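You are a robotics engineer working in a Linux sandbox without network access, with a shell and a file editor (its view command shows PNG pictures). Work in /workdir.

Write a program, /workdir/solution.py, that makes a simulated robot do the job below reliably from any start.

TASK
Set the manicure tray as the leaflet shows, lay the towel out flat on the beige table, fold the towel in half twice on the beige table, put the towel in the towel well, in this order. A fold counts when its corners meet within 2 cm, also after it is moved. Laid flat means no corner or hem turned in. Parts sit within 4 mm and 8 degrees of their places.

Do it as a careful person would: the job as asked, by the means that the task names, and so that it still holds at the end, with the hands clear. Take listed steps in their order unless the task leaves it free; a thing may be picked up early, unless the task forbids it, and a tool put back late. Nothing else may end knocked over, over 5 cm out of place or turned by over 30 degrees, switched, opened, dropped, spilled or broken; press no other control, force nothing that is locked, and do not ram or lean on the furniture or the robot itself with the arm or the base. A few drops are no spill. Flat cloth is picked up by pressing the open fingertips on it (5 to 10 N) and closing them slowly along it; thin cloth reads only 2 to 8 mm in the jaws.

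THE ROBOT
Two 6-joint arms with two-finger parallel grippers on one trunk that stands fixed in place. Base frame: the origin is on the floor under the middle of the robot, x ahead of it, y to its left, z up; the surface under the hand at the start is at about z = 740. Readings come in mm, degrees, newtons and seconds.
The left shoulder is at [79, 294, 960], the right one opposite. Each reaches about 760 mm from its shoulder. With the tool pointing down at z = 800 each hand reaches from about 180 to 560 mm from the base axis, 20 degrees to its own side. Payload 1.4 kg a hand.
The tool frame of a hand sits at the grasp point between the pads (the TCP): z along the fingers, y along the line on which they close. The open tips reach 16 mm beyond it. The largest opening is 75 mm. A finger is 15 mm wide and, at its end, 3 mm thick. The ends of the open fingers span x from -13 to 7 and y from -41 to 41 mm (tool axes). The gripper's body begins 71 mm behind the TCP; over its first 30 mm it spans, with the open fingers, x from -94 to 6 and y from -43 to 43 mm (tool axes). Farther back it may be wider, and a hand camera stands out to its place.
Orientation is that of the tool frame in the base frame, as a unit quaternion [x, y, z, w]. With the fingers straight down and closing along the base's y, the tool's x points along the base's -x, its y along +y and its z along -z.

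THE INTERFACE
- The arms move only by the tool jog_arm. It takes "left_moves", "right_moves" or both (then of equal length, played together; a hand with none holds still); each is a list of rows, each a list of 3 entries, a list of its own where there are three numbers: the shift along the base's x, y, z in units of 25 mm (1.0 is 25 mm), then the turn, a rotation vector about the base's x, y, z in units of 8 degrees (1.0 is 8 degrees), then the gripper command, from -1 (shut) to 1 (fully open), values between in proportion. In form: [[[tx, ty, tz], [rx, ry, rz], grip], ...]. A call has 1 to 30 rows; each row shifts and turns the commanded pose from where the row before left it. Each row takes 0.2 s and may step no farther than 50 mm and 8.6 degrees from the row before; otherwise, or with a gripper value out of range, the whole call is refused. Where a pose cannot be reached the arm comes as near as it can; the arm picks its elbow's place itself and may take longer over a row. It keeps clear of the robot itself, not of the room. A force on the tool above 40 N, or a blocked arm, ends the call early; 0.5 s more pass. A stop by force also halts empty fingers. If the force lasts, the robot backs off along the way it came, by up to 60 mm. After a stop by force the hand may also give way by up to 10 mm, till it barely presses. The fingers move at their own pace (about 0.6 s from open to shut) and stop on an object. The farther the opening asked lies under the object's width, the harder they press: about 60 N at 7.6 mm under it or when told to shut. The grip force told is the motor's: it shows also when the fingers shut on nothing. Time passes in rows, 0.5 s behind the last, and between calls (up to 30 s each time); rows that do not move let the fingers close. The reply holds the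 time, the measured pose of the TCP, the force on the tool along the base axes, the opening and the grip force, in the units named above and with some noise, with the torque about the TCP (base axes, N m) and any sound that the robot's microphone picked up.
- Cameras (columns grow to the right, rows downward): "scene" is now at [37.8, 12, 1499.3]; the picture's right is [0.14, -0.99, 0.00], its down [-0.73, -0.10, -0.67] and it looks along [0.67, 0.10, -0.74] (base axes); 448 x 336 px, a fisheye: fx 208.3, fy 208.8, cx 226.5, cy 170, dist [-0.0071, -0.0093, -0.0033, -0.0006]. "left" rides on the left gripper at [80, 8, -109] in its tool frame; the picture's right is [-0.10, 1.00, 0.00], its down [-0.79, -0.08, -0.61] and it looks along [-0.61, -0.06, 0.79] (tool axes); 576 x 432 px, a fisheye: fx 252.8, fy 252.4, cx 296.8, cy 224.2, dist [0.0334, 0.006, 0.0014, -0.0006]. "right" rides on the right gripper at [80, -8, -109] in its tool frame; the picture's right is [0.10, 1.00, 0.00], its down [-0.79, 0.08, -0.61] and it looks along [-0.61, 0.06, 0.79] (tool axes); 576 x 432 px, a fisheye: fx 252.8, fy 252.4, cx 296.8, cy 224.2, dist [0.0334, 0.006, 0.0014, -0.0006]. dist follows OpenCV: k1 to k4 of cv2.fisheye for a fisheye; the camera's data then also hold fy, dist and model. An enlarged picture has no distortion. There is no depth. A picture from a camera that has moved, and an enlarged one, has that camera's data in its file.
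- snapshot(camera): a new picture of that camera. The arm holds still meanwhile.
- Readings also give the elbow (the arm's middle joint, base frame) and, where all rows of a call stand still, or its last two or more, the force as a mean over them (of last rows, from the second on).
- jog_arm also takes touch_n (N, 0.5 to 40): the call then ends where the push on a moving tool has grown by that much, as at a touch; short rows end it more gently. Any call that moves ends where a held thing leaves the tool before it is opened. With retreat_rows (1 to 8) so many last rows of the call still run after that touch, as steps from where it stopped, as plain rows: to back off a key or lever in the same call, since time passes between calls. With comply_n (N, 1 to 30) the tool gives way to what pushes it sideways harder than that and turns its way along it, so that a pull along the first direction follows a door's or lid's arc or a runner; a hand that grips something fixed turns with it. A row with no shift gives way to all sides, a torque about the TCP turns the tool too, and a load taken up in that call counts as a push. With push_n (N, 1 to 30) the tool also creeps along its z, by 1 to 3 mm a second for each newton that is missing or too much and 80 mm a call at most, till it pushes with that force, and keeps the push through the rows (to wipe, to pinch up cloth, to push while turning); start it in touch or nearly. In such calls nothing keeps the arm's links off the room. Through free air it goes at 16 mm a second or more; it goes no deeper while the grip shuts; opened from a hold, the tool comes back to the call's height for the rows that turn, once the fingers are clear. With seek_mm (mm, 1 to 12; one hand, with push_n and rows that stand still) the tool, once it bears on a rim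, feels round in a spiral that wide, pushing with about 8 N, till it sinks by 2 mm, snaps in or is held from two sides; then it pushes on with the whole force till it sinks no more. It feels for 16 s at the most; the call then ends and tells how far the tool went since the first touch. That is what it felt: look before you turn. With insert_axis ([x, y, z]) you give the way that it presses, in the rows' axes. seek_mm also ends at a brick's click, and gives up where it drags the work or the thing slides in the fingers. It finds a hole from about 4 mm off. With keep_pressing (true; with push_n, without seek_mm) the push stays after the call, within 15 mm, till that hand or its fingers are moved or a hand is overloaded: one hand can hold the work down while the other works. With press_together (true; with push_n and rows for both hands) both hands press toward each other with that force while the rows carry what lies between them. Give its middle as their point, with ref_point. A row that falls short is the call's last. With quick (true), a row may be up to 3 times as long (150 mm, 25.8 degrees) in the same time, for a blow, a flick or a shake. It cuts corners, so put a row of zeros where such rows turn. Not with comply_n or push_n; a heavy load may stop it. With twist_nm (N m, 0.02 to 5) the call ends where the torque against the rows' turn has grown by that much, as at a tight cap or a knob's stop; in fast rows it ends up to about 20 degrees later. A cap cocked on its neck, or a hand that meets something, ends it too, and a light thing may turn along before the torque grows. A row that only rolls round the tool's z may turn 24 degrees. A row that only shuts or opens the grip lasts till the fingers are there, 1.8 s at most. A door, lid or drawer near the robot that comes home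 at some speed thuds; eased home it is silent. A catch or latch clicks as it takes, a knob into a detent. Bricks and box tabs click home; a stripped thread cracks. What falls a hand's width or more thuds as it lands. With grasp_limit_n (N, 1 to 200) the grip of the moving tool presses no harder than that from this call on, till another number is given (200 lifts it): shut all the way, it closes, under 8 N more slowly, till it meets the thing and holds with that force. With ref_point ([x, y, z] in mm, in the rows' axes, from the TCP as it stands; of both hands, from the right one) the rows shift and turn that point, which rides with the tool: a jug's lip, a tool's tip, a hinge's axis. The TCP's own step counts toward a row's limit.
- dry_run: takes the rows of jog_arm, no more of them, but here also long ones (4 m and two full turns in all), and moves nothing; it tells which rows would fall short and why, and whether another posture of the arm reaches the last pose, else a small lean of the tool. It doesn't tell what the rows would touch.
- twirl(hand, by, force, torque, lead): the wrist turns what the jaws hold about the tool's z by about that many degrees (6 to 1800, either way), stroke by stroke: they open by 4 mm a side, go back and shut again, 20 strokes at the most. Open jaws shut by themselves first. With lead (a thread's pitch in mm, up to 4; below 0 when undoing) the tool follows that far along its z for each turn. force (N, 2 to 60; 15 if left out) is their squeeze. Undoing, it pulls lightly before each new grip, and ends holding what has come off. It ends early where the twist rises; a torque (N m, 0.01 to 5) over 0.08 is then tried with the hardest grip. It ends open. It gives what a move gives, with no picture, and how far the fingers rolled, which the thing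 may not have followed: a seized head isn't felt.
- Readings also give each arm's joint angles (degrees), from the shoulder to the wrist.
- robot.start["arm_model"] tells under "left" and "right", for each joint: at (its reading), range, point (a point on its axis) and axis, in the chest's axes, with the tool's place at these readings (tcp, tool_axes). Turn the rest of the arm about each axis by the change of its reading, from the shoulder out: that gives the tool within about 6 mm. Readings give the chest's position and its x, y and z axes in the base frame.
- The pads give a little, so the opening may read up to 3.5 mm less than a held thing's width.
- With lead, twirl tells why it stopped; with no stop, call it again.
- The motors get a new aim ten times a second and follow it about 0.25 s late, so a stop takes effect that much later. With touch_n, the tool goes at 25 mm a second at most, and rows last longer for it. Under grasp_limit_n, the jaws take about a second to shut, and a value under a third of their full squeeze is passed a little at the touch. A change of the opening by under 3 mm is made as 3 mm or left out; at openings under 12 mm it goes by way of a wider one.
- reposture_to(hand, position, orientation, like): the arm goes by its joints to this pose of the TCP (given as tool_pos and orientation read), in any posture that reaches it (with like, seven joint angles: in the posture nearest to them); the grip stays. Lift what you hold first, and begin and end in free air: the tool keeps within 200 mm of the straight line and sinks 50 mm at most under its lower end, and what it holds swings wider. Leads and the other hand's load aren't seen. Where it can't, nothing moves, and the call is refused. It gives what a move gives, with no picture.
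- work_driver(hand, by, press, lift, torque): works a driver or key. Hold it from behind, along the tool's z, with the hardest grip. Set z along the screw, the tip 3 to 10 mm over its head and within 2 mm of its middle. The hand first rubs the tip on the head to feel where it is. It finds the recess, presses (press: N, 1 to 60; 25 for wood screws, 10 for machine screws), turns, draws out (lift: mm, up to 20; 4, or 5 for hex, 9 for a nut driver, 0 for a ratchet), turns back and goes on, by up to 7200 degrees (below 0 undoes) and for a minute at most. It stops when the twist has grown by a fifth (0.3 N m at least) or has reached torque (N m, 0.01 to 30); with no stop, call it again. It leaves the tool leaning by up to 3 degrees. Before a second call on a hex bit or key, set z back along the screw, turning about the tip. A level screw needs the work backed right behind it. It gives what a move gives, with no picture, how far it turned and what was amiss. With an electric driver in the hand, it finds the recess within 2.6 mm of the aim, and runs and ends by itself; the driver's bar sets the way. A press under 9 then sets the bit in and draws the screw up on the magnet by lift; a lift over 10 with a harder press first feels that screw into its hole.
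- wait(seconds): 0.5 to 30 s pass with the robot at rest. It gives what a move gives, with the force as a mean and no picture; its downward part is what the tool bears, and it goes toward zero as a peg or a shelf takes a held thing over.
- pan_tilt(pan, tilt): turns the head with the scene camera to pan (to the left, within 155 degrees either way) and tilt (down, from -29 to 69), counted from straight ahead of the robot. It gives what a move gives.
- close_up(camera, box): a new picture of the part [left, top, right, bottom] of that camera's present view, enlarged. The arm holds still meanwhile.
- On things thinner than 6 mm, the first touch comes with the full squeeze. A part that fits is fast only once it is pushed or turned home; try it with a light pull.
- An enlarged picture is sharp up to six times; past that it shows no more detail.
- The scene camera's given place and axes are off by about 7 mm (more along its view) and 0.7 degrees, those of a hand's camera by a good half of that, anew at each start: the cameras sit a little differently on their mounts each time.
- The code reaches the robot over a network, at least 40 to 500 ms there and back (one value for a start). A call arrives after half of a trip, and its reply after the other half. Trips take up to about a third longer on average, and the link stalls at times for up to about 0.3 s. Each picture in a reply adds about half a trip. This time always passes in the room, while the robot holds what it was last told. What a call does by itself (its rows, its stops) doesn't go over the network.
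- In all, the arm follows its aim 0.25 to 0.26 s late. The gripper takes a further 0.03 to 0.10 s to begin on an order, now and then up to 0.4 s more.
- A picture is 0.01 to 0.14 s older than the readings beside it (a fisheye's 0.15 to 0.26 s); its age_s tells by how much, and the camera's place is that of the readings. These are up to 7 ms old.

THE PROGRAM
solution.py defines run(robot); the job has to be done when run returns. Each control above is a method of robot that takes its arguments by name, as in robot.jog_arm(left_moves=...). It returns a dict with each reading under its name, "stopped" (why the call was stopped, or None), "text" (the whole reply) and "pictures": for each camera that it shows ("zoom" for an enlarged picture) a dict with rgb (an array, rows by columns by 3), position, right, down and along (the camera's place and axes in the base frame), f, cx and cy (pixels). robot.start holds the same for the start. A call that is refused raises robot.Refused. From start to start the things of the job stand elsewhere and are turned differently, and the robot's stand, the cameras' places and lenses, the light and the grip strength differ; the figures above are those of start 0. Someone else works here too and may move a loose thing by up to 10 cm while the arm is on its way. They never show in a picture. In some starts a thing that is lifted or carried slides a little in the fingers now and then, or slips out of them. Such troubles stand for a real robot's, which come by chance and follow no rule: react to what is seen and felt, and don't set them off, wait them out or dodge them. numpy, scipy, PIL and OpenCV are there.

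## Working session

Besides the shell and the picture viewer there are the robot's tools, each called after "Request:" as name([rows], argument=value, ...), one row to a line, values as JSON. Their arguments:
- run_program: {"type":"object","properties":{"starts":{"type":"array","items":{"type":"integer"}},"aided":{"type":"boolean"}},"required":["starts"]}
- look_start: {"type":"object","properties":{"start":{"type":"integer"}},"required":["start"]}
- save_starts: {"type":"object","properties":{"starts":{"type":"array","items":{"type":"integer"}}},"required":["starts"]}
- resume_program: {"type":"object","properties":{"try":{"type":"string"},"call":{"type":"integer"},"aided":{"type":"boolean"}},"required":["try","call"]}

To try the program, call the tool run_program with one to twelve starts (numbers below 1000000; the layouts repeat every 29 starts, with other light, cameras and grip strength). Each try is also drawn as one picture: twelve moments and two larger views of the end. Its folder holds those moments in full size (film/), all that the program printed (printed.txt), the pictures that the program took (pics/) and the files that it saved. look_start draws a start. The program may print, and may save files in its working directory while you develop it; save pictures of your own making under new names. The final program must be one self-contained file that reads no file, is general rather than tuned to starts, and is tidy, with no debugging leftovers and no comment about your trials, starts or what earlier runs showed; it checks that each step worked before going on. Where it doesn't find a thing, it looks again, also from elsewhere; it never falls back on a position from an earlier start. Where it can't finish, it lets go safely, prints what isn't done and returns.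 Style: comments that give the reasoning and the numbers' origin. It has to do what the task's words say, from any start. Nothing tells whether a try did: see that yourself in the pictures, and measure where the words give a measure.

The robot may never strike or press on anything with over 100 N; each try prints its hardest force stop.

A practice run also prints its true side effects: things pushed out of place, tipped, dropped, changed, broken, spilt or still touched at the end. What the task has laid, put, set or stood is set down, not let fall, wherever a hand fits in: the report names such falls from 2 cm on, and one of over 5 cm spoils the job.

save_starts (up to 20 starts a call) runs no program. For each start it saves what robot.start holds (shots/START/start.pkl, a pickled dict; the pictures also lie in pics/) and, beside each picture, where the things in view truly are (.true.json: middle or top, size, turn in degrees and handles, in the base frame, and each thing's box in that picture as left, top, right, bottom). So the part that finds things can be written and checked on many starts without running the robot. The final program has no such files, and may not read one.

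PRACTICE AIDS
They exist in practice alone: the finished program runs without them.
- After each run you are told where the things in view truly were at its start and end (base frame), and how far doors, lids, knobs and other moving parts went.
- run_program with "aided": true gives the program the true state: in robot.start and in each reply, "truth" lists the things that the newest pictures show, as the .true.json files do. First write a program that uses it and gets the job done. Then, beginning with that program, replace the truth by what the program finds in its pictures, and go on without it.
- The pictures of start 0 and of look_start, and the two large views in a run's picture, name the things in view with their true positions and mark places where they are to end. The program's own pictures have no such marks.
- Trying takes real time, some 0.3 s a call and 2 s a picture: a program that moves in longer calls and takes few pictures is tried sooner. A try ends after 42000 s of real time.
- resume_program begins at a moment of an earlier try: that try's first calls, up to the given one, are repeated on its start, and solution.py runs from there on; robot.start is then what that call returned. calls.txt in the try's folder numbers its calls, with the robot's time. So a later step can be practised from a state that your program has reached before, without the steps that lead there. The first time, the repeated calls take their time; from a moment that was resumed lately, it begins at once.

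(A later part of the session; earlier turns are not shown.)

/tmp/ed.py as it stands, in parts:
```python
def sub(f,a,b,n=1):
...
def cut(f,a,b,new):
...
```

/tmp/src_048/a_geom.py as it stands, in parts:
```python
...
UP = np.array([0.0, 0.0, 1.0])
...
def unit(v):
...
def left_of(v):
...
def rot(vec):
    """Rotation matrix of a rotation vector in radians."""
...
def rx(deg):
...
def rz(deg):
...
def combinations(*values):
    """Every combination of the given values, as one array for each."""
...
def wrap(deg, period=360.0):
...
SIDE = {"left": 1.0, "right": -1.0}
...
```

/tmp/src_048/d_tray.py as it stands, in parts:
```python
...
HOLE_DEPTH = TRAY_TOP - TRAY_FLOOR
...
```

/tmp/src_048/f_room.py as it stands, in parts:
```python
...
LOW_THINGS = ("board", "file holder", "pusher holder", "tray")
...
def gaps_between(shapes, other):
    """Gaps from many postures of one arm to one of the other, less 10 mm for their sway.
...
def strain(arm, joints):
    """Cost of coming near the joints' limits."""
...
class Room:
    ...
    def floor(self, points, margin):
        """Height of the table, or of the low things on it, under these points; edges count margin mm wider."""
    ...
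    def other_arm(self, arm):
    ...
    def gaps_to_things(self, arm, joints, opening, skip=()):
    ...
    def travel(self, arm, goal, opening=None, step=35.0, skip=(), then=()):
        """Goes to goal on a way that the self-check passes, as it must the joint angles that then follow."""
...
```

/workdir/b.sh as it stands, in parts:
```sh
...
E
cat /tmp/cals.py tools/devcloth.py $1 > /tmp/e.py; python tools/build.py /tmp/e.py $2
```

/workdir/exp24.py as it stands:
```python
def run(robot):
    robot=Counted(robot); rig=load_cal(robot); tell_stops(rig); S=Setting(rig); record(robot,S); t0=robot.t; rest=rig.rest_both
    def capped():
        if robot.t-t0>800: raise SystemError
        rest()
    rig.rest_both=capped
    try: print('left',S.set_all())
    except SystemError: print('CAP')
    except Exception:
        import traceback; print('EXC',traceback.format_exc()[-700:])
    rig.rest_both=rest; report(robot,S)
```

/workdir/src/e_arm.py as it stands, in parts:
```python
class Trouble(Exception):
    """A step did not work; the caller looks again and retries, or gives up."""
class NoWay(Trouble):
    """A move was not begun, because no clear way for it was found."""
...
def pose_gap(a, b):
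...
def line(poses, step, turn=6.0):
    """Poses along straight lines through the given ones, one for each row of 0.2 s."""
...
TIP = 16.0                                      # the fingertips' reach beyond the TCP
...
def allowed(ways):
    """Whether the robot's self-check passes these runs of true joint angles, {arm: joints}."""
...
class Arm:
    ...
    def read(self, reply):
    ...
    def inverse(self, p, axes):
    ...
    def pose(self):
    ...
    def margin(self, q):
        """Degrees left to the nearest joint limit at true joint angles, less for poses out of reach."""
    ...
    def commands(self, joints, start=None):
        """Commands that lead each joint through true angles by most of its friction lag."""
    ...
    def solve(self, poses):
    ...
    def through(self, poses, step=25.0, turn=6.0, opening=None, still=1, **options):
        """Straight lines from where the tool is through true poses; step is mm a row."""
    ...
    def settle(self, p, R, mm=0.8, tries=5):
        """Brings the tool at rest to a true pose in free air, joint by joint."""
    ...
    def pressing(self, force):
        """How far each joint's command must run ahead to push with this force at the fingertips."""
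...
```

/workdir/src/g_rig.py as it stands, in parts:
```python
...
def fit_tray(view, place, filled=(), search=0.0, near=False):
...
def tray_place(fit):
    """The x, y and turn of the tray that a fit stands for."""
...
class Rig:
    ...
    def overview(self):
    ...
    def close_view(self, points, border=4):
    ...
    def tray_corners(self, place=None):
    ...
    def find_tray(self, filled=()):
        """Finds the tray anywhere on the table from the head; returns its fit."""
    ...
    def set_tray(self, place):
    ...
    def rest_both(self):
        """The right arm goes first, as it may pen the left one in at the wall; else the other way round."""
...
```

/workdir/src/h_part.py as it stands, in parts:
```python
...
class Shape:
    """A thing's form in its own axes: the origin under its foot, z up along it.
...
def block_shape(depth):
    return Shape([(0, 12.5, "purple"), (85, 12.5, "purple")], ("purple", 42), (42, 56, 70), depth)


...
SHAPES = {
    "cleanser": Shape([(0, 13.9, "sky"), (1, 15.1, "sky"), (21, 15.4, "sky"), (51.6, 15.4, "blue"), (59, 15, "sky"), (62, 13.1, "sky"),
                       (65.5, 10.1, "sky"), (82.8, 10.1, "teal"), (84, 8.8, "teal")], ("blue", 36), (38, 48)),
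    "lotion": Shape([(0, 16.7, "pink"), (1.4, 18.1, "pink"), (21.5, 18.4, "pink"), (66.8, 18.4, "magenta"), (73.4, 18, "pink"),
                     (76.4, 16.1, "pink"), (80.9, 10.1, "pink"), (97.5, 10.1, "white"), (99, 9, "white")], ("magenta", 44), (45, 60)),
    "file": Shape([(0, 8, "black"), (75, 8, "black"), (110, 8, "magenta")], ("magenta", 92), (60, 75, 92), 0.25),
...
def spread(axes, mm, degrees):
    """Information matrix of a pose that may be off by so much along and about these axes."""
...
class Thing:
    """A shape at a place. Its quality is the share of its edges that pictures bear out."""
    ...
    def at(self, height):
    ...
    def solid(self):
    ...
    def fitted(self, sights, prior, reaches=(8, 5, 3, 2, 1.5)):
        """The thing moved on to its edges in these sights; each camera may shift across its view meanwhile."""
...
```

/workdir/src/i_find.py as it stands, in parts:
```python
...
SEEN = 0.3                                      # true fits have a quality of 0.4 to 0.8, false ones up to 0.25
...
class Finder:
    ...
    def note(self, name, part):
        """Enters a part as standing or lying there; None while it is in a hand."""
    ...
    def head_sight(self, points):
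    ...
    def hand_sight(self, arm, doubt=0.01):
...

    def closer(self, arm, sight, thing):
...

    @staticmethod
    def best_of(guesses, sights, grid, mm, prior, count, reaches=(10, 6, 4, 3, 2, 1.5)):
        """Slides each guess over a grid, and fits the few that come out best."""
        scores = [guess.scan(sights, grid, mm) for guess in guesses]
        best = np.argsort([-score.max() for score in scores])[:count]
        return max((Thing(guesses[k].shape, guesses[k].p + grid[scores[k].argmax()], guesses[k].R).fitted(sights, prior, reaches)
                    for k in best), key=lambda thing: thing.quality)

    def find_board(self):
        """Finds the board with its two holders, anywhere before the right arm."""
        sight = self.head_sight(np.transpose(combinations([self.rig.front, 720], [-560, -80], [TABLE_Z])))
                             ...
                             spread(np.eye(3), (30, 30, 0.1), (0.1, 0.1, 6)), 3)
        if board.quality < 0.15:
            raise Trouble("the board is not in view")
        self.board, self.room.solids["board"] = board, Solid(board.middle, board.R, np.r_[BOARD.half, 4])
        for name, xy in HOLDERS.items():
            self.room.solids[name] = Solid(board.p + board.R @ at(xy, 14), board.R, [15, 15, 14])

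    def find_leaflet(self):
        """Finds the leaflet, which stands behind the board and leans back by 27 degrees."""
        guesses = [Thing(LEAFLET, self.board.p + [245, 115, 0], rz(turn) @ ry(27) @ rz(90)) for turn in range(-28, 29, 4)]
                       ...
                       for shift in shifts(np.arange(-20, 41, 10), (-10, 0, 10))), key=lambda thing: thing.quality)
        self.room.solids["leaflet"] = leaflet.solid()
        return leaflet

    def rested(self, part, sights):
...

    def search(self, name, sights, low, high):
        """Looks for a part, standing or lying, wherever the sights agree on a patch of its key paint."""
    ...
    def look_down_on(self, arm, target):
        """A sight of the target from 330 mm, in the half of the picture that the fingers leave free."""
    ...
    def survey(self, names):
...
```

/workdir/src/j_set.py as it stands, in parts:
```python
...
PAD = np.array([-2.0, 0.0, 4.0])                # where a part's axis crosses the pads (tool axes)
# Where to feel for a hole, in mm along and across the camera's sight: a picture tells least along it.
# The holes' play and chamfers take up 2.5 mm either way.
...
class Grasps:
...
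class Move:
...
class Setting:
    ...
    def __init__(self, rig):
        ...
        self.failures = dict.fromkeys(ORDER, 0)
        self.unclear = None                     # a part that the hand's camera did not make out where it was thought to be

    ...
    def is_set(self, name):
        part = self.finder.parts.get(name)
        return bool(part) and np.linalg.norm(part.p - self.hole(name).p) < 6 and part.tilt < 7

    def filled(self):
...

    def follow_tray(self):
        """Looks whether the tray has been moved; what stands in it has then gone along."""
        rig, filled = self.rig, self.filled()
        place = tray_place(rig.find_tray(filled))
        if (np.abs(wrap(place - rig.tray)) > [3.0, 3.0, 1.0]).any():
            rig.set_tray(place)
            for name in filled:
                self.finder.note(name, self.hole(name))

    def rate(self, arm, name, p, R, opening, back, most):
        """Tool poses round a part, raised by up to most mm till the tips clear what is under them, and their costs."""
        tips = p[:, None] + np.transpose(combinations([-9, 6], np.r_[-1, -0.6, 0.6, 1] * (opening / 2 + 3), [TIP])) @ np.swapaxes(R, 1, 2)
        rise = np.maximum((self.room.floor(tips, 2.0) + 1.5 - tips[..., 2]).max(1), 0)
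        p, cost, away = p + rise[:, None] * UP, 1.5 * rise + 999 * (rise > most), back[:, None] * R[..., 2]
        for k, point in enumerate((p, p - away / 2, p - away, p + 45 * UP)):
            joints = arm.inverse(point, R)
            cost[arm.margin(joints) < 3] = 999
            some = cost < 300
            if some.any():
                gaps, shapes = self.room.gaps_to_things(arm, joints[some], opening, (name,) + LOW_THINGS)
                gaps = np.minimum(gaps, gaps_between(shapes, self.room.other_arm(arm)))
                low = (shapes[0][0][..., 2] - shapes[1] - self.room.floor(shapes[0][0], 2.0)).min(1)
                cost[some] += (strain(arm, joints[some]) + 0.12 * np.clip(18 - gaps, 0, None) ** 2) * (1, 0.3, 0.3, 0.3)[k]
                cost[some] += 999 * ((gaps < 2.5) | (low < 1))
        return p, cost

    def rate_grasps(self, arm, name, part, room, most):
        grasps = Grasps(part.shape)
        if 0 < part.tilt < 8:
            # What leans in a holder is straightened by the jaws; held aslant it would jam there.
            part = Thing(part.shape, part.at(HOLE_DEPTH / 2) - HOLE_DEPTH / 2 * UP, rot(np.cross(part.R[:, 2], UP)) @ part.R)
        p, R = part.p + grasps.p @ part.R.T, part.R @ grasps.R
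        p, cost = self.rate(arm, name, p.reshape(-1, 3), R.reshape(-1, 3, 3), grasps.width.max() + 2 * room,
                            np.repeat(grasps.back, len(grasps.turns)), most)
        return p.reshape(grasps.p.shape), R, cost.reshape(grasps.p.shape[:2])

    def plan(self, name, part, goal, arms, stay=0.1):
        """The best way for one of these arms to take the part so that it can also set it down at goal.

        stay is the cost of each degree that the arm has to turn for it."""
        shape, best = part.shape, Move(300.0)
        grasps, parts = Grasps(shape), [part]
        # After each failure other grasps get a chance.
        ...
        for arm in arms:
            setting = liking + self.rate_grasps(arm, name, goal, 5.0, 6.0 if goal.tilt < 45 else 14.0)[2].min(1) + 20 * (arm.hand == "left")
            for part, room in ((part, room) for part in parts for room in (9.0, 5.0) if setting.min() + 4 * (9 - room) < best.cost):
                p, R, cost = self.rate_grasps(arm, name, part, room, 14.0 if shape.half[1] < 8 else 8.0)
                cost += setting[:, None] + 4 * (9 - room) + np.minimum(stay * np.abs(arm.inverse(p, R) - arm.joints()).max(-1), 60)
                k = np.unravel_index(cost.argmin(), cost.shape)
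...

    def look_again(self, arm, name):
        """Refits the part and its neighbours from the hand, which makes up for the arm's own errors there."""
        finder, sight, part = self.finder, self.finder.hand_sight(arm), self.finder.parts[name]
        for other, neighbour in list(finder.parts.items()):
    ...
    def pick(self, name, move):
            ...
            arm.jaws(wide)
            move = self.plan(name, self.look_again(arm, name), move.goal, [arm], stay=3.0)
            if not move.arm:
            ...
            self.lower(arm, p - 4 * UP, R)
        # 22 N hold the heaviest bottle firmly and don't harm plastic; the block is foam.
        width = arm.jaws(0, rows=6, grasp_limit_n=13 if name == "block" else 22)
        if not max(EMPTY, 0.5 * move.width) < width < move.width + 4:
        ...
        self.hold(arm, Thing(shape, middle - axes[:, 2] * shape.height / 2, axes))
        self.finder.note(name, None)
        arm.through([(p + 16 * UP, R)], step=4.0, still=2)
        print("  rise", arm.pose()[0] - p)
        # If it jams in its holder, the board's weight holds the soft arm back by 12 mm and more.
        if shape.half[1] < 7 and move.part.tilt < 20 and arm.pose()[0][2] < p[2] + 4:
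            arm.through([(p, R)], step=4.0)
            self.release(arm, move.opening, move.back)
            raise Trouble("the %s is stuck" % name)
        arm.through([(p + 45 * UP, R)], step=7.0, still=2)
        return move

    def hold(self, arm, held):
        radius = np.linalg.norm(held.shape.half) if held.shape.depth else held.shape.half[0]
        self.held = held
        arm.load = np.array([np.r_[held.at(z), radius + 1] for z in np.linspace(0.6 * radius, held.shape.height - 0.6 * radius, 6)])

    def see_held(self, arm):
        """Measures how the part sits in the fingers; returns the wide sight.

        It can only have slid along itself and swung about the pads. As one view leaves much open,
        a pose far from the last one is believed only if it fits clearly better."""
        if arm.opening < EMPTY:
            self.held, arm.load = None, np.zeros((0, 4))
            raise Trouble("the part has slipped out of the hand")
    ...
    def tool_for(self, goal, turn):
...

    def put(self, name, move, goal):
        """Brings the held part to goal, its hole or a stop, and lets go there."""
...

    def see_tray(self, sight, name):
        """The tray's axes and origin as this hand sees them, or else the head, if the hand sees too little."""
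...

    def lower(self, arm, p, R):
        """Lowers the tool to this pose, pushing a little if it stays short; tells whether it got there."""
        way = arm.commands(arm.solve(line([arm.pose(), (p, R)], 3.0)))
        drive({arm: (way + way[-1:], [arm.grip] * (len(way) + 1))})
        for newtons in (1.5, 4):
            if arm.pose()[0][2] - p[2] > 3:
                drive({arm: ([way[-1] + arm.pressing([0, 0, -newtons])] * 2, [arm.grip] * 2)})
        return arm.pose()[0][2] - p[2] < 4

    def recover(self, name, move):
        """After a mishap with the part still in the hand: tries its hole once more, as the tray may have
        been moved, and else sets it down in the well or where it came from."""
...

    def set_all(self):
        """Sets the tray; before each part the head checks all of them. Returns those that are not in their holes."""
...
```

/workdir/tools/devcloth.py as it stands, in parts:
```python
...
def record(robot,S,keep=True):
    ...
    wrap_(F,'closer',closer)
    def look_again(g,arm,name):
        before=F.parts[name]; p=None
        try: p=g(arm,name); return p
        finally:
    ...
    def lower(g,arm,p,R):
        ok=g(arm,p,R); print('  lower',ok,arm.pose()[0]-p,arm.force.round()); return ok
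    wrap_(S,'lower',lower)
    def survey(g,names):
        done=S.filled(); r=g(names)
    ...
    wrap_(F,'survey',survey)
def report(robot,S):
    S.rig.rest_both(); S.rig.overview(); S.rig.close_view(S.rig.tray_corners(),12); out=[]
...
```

```bash
cd /workdir; cp -r src /tmp/src_050; cat > /tmp/e1.py <<'E'
exec(open('/tmp/ed.py').read())
J='src/j_set.py'
sub('src/h_part.py','''    return Shape([(0, 12.5, "purple"), (85, 12.5, "purple")], ("purple", 42), (42, 56, 70), depth)''',
'''    return Shape([(0, 11.3, "purple"), (1.2, 12.5, "purple"), (83.8, 12.5, "purple"), (85, 11.3, "purple")], ("purple", 42), (42, 56, 70), depth)''')
sub(J,'''        self.unclear = None ''','''        self.sure = set()                       # the parts that a hand has seen standing in their holes
        self.unclear = None ''')
cut(J,'    def follow_tray(self):','    def rate_grasps','''    def follow_tray(self):
        """Looks whether the tray has been moved; what stands in it has then gone along."""
        rig, filled = self.rig, self.filled()
        rig.overview()
        fit = fit_tray(rig.close_view(rig.tray_corners()), rig.tray, filled)
        place = tray_place(fit if fit.count > 130 and fit.share > 0.45 else rig.find_tray(filled))
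        if (np.abs(wrap(place - rig.tray)) > [3.0, 3.0, 1.0]).any():
            rig.set_tray(place)
            for name in filled:
                self.finder.note(name, self.hole(name))

    def rate(self, arm, name, p, R, opening, back, most, spare):
        """Tool poses round a part, raised by up to most mm till the tips clear what is under them, and their costs.

        They must keep spare mm off things, and spare degrees off the joints' limits."""
        tips = p[:, None] + np.transpose(combinations([-9, 6], np.r_[-1, -0.6, 0.6, 1] * (opening / 2 + 3), [TIP])) @ np.swapaxes(R, 1, 2)
        rise = np.maximum((self.room.floor(tips, 2.0) + 1.5 - tips[..., 2]).max(1), 0)
        p, cost, away = p + rise[:, None] * UP, 1.5 * rise + 999 * (rise > most + 3 - spare), back[:, None] * R[..., 2]
        for k, point in enumerate((p, p - away / 2, p - away, p + 45 * UP)):
            joints = arm.inverse(point, R)
            cost[arm.margin(joints) < spare] = 999
            some = cost < 300
            if some.any():
                gaps, shapes = self.room.gaps_to_things(arm, joints[some], opening, (name,) + LOW_THINGS)
                gaps = np.minimum(gaps, gaps_between(shapes, self.room.other_arm(arm)))
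                low = (shapes[0][0][..., 2] - shapes[1] - self.room.floor(shapes[0][0], 2.0)).min(1)
                cost[some] += (strain(arm, joints[some]) + 0.12 * np.clip(18 - gaps, 0, None) ** 2) * (1, 0.3, 0.3, 0.3)[k]
                cost[some] += 999 * ((gaps < spare) | (low < spare - 2))
        return p, cost

''')
sub(J,'def rate_grasps(self, arm, name, part, room, most):','def rate_grasps(self, arm, name, part, room, most, spare):')
sub(J,'np.repeat(grasps.back, len(grasps.turns)), most)','np.repeat(grasps.back, len(grasps.turns)), most, spare)')
sub(J,'''    def plan(self, name, part, goal, arms, stay=0.1):
        """The best way for one of these arms to take the part so that it can also set it down at goal.

        stay is the cost of each degree that the arm has to turn for it."""
        shape, best = part.shape, Move(300.0)
''','''    def plan(self, name, part, goal, arms, there=False):
        """The best way for one of these arms to take the part so that it can also set it down at goal.

        An arm that is already there pays more for each degree that it has to turn, and makes do with less room."""
        shape, best, (stay, spare) = part.shape, Move(300.0), (3.0, 0.5) if there else (0.1, 3.0)
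''')
sub(J,'6.0 if goal.tilt < 45 else 14.0)[2]','6.0 if goal.tilt < 45 else 14.0, spare)[2]')
sub(J,'14.0 if shape.half[1] < 8 else 8.0)\n','14.0 if shape.half[1] < 8 else 8.0, spare)\n                hover = arm.inverse(p - grasps.back[:, None, None] * R[..., 2], R)\n')
sub(J,'np.minimum(stay * np.abs(arm.inverse(p, R) - arm.joints()).max(-1), 60)','np.minimum(stay * np.abs(hover - arm.joints()).max(-1), 60)')
sub(J,'''    def look_again(self, arm, name):''','''    def look_again(self, arm, name, sight):''')
sub(J,'''finder, sight, part = self.finder, self.finder.hand_sight(arm), self.finder.parts[name]''','''finder, part = self.finder, self.finder.parts[name]''')
sub(J,'''            move = self.plan(name, self.look_again(arm, name), move.goal, [arm], stay=3.0)''','''            sight = self.finder.hand_sight(arm)
            move = self.plan(name, self.look_again(arm, name, sight), move.goal, [arm], there=True)''')
sub(J,'''        # 22 N hold the heaviest bottle firmly and don't harm plastic; the block is foam.
        width = arm.jaws(0, rows=6, grasp_limit_n=13 if name == "block" else 22)''','''        width = arm.jaws(0, rows=6, grasp_limit_n=PART_GRIP)''')
sub(J,'''# Where to feel for a hole''','''PART_GRIP = 22.0                                # newtons that hold the heaviest bottle firmly and don't harm plastic
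# Where to feel for a hole''')
cut(J,'''        self.finder.note(name, None)
        arm.through([(p + 16''','    def hold(self','''        self.finder.note(name, None)
        self.sure.discard(name)
        if move.part.tilt < 20 and self.room.floor(move.part.p, 0.0) > move.part.p[2] + 9:
            self.draw_out(name, move, sight)
        arm.through([(p + 45 * UP, R)], step=7.0, still=2)
        return move

    def draw_out(self, name, move, sight):
        """Lifts a part out of its holder or hole. The board is so light that a little friction takes it along:
        so the part goes up in a spiral, which frees it from each wall in turn, and the board is looked at afterwards."""
        arm, (p, R), prior = move.arm, move.arm.pose(), spread(np.eye(3), (6, 6, 0.1), (0.1, 0.1, 2))
        spiral = [(p + rz(90 * k) @ [1.5, 0, 2 * k], rz(2.5 * math.sin(k)) @ R) for k in range(1, 14)]
        arm.through(spiral + [(p + 38 * UP, R)], step=5.0, still=2)
        before = self.finder.board.fitted([sight], prior, (8, 5, 3, 2))
        after = before.fitted([self.finder.hand_sight(arm)], prior, (8, 5, 3, 2))
        print("  board %.2f %.2f" % (before.quality, after.quality))
        if before.quality > 0.2 and after.quality < 0.4 * before.quality:
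            arm.through([(p, R)], step=4.0, still=2)
            self.release(arm, move.opening, move.back)
            self.finder.note(name, move.part)
            raise Trouble("the %s is stuck in its holder" % name)

''')
cut(J,'    def put(self','    def see_tray','''    def aim(self, name, move, goal, stay):
        """The tool's pose that sets the held part at goal, and how many mm short of it the fingertips would touch."""
        arm, turns = move.arm, Grasps(goal.shape).turns
        load, arm.load = arm.load, np.zeros((0, 4))
        p, R = self.tool_for(goal, turns)
        raised, cost = self.rate(arm, name, p, R, move.width + 10, np.full(len(turns), move.back), 7.0 if goal.tilt < 5 else 15.0, 0.5)
        turning = np.abs(arm.inverse(p + 30 * UP, R) - arm.joints()).max(1)
        k, arm.load = (cost + np.minimum(stay * turning, 60)).argmin(), load
        if cost[k] > 300:
            raise NoWay("the %s cannot be set down as it is held" % name)
        return p[k], R[k], raised[k, 2] - p[k, 2]

    def put(self, name, move, goal):
        """Brings the held part to goal, its hole or a stop, and lets go there."""
        arm, in_hole = move.arm, np.linalg.norm(goal.p - self.hole(name).p) < 1
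        self.see_held(arm)
        p, R, short = self.aim(name, move, goal, 0.05)
        for count, peck in enumerate(PECKS):
            for _ in range(3):
                if (np.array(pose_gap(arm.pose(), (p + 30 * UP, R))) > (45, 12)).any():
                    self.room.travel(arm, arm.inverse(p + 45 * UP, R), step=25.0, then=[arm.inverse(p, R)])
                arm.through([(p + (HOLE_DEPTH + 12) * UP, R)], step=8.0, still=3)
                sight, before = self.see_held(arm), (p, R)
                goal = self.hole(name, self.see_tray(sight, name)) if in_hole else goal
                p, R, short = self.aim(name, move, goal, 2.0)
                if (np.array(pose_gap(before, (p, R))) < (5, 3)).all():
                    break
            ahead = unit((goal.p - sight.view.p)[:2])
            shift = at(peck[0] * ahead + peck[1] * left_of(ahead), 0)
            # Foam clings to a rim instead of sliding off it. Other wide parts are tipped in only after misses.
            tipped = in_hole and goal.shape.half[1] > 10 and (count % 3 < 2 if name == "block" else count % 3 == 2)
            if tipped and self.tip_in(arm, name, goal, p, R):
                shift, firmly = np.zeros(3), True
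            else:
                arm.through([(p + shift + (HOLE_DEPTH + 5) * UP, R)], step=4.0)
                arm.settle(p + shift + (HOLE_DEPTH + 4) * UP, R, mm=0.7)
                firmly = False
            # The first stage ends 8 mm under the rim, so a miss presses with a few newtons only.
            for height, slack in ((max(HOLE_DEPTH - 8, short), 4.0), (short or -1, 5.5)):
                left, pressed = self.lower(arm, p + shift + height * UP, R)
                firmly |= pressed
                if left > slack:
                    break
            else:
                # Under a push the tool also gets there if the part, standing on the rim, slides or swings in the fingers.
                if firmly:
                    self.see_held(arm)
                here, axes = arm.pose()
                print("  in", here + axes @ self.held.p - goal.p, short)
                if np.linalg.norm(here + axes @ self.held.p - goal.p - short * UP) < 9 + np.linalg.norm(shift):
                    return self.leave(name, move, goal, in_hole)
            arm.through([(arm.pose()[0] + 22 * UP, R)], step=8.0)
        arm.through([(p + 45 * UP, R)], step=8.0)
        raise NoWay("the %s does not go down into its place" % name)

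    def tip_in(self, arm, name, goal, p, R):
        """Tips the part so that one edge of its foot dips into the hole, slides that edge to the wall and rights
        the part against it, which finds the hole from 5 mm off. Tells whether there was room for that."""
        inward = unit(np.cross(R[:, 1], UP) * (np.cross(R[:, 1], UP) @ R[:, 0]))
        for side in (inward, -inward):
            edge, way = goal.p + goal.shape.half[0] * side, []
            for degrees, along, depth in ((18, -6, -12), (18, -6, -4), (18, -6, 5), (18, 4, 5.5), (0, 3, 7)):
                turn = rot(np.cross(UP, side) * math.radians(degrees))
                way.append((edge + along * side + (HOLE_DEPTH - depth) * UP + turn @ (p - edge), turn @ R))
            joints = arm.inverse(*map(np.array, zip(*way)))
            if arm.margin(joints).min() > 2 and self.room.gaps(arm, joints, arm.opening, LOW_THINGS).min() > 4 and allowed({arm: joints}):
                arm.through(way[:2], step=6.0)
                arm.settle(*way[1], mm=0.8)
                arm.through(way[2:], step=2.5, turn=3.0)
                print("  tipped", side @ inward, arm.pose()[0] - way[-1][0])
                return True
        return False

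    def leave(self, name, move, goal, in_hole):
        """Lets go, and looks how the part stands. The thin file may fall over in its slot by 7 degrees, which
        takes its middle 6 mm off; it is then stood up against the wall that its foot touches."""
        arm, (p, R), finder = move.arm, move.arm.pose(), self.finder
        grip = (p + R @ PAD - goal.p)[2]
        self.release(arm, move.width + 10, move.back)
        finder.note(name, goal)
        for _ in range(4 * in_hole):
            sight = finder.hand_sight(arm)
            goal = self.hole(name, self.see_tray(sight, name)) if name == "file" else goal
            part = finder.footed(goal, [finder.closer(arm, sight, goal)])
            print("  stands", part.middle - goal.middle, "tilt %.1f q %.2f" % (part.tilt, part.quality))
            if part.quality > SEEN - 0.1:
                self.sure.add(name)
            if name != "file" or name not in self.sure or np.linalg.norm((part.middle - goal.middle)[:2]) < 3:
                break
            lean = (part.at(grip) - goal.at(grip)) * [1, 1, 0]
            upright = goal.at(grip) - R @ PAD - 2.0 * unit(lean)
            leaning = upright + R @ ((lean + 2.0 * unit(lean)) @ R * [1, 0, 1])
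            arm.through([(leaning - move.back * R[:, 2], R)], opening=34.0, still=3)
            arm.through([(leaning - 5 * R[:, 2], R)], step=8.0)
            arm.settle(leaning, R, mm=1.0, tries=3)
            arm.jaws(0, rows=6, grasp_limit_n=8)
            arm.through([(upright, R)], step=2.0, still=2)
            self.release(arm, move.width + 14, move.back)

''')
cut(J,'    def lower(self','    def recover','''    def lower(self, arm, p, R):
        """Lowers the tool to this pose, pushing a little if it stays short; tells by how much it does, and whether it pushed."""
        way, pressed = arm.commands(arm.solve(line([arm.pose(), (p, R)], 3.0))), False
        drive({arm: (way + way[-1:], [arm.grip] * (len(way) + 1))})
        for newtons in (1.5, 4):
            if arm.pose()[0][2] - p[2] > 3:
                drive({arm: ([way[-1] + arm.pressing([0, 0, -newtons])] * 2, [arm.grip] * 2)})
                pressed = True
        return arm.pose()[0][2] - p[2], pressed

''')
cut(J,'    def set_all(self):',None,'''    def check_set(self):
        """Looks whether the parts that were seen in their holes are still there; a hand looks for those that the head doesn't make out."""
        finder, head = self.finder, self.finder.head_sight(self.rig.tray_corners())
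        for name in [name for name in ORDER if name in self.sure]:
            hole = self.hole(name)
            quality = finder.footed(hole, [head]).quality
            print("  check", name, round(quality, 2))
            for arm in sorted(self.rig.arms.values(), key=lambda arm: abs(hole.p[1] - 300 * SIDE[arm.hand])):
                if quality < SEEN - 0.05:
                    with contextlib.suppress(Trouble):
                        quality = finder.footed(hole, [finder.closer(arm, finder.look_down_on(arm, hole.p), hole)]).quality + 0.1
                        print("   hand", round(quality - 0.1, 2))
                    self.rig.rest_both()
            if quality < SEEN - 0.05:
                self.sure.discard(name)
                finder.note(name, None)

    def set_all(self):
        """Sets the tray; before each part the head checks where the others are. Returns those that are not in their holes."""
        for _ in range(45):
            try:
                self.rig.rest_both()
                with contextlib.suppress(Trouble):
                    self.follow_tray()
                if all(name in self.sure or self.failures[name] >= 8 for name in ORDER):
                    self.check_set()
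                names = [name for name in ORDER if name not in self.sure and self.failures[name] < 8]
                if names:
                    self.finder.find_board()
                    for name in self.finder.survey(names):
                        self.failures[name] += 3
                names = [name for name in names if not self.is_set(name)]
                if not names:
                    break
                self.advance(names)
            except Trouble as trouble:
                print("Tray:", trouble)
        return [name for name in ORDER if not self.is_set(name)]
''')
sub(J,'part.tilt < 7\n','part.tilt < 8\n')
F='src/i_find.py'
sub(F,'''        """Finds the board with its two holders, anywhere before the right arm."""''','''        """Finds the board with its two holders, anywhere before the right arm, and the first time the leaflet behind it."""''')
sub(F,'''        if board.quality < 0.15:
            raise Trouble("the board is not in view")
''','''        if board.quality < 0.15:
            if self.board:
                return
            raise Trouble("the board is not in view")
''')
sub(F,'''[15, 15, 14])
''','''[15, 15, 14])
        if "leaflet" not in self.room.solids:
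            self.find_leaflet()
''')
sub(F,'''        self.room.solids["leaflet"] = leaflet.solid()
        return leaflet
''','''        self.room.solids["leaflet"] = leaflet.solid()
''')
sub(F,'''    def search(self''','''    @staticmethod
    def footed(part, sights):
        """Fits a part whose foot is held by its hole, while it may lean a little; the file far more across its flat."""
        prior, to_foot = spread(np.eye(3), (1.2, 1.2, 1.5), 3), np.eye(6)
        to_foot[:3, 3:] = np.cross(np.eye(3), part.p - part.middle).T
        leans = [part.R @ rx(lean) for lean in ((-6, -3, 0, 3, 6) if part.shape.half[1] < 3 else (0,))]
        return max((Thing(part.shape, part.at(HOLE_DEPTH / 2) - R[:, 2] * HOLE_DEPTH / 2, R).fitted(sights, to_foot.T @ prior @ to_foot, (4, 3, 2, 1.5))
                    for R in leans), key=lambda thing: thing.quality)

    def search(self''')
D='tools/devcloth.py'
sub(D,'def look_again(g,arm,name):','def look_again(g,arm,name,s):')
sub(D,'p=g(arm,name); return p','p=g(arm,name,s); return p')
sub(D,"ok=g(arm,p,R); print('  lower',ok,arm.pose()[0]-p,arm.force.round()); return ok","ok=g(arm,p,R); print('  lower','P'*ok[1],arm.pose()[0]-p); return ok")
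cut(D,"    def survey(g,names):","def report","""    def footed(g,part,sights):
        p=g(part,sights); name=[n for n in SHAPES if SHAPES[n] is part.shape][0]
        if name=='file' or p.quality<.3:
            dump('set_'+name,sight=pack(sights[0]),guess=pose_of(part),found=pose_of(p)); t=robot.truth[NAMES[name]]
            print('   true',name,(mine(rig,robot,t['centre'])-S.hole(name).middle).round(1),t['tilt'])
        return p
    wrap_(F,'footed',footed)
""")
E
python /tmp/e1.py; sed -i 's/t0>800/t0>1000/' exp24.py; ./b.sh exp24.py; cat /tmp/pp.py; python - <<'E'
import numpy as np
r=np.array([1.,2,3]);w=np.array([.3,-.2,.5]); print(np.cross(np.eye(3),r).T@w,np.cross(w,r))
E
```

```text
__name__='x'; exec(open('/workdir/tools/plan_test.py').read())
if os.environ.get('O'): ORDER=tuple(os.environ['O'].split())
for n in map(int,sys.argv[1:]):
    m,rig=fake(n); S=Setting(rig); F=S.finder; t=m.truth; so=rig.room.solids
    for k in [k for k in so if k not in('wall','sill','tray')]: del so[k]
    b=t['manicure board']; B=Thing(BOARD,at(b['centre'],740),rz(b['yaw']+90)); so['board']=Solid(B.middle,B.R,np.r_[BOARD.half,4])
    for name,xy in HOLDERS.items(): so[name]=Solid(B.p+B.R@at(xy,14),B.R,[15,15,14])
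    tb=t['beige table']['top']; l=dict(centre=[max(720,tb[0]+105),tb[1]+240],yaw=-90); R=rz(l['yaw']+90); so['leaflet']=Thing(LEAFLET,at(l['centre'],740)-88*R[:,0],R@ry(27)@rz(90)).solid()
    for name in ORDER:
        T=t[NAMES[name]]; R=rz(T['yaw'])@ry(T['tilt']*(T['tilt']>5)); F.note(name,Thing(SHAPES[name],np.array(T['centre'])-R[:,2]*SHAPES[name].height/2,R))
    out=[]; t0=time.process_time()
    for name in ORDER:
        try:
            mv=S.choose(name)
            if not mv.arm: raise Trouble()
            z=mv.part.R.T@mv.pose[1]
            out.append('%s %s%3.0f/%-3.0f%s'%(name[:3],'L' if mv.arm.hand=='left' else '',mv.cost,math.degrees(math.atan2(-z[2,0],-z[2,2])),('STOP%d'%mv.goal.tilt) if np.linalg.norm(mv.goal.p-S.hole(name).p)>1 else ''))
        except Trouble as e: out.append(name[:3]+' NONE')
        F.note(name,S.hole(name))
    print('%2d'%n,*out,'cpu %.0f'%(time.process_time()-t0),flush=True)
[-1.6 -0.4  0.8] [-1.6 -0.4  0.8]
```

```bash
cd /workdir; (OMP_NUM_THREADS=1 OPENBLAS_NUM_THREADS=1 python /tmp/pp.py $(seq 0 28) > /tmp/pp.txt 2>&1 &) ; sleep 20; cat /tmp/pp.txt
```

```text
 0 lot  44/-45STOP0 cle  12/42  blo  20/30  fil  13/30  cup  11/30  jar L 41/-15 pot  26/52  pus   5/15  cpu 6
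 1 lot  60/105STOP90 cle   7/30  blo   7/15  fil  11/15  cup  11/30  jar  17/42  pot  26/52  pus   5/15  cpu 6
 2 lot   9/15  cle   7/15  blo  24/-15STOP0 fil  15/30  cup  11/-0  jar  17/42  pot  18/-0  pus   6/15  cpu 3
 3 lot  13/42  cle  13/42  blo  21/42  fil  38/30  cup  13/30  jar  18/42  pot 114/-45 pus   7/30  cpu 2
 4 lot   7/30  cle  13/15  blo  25/42  fil  31/42  cup  10/30  jar  19/-0  pot  36/42  pus   6/30  cpu 2
```

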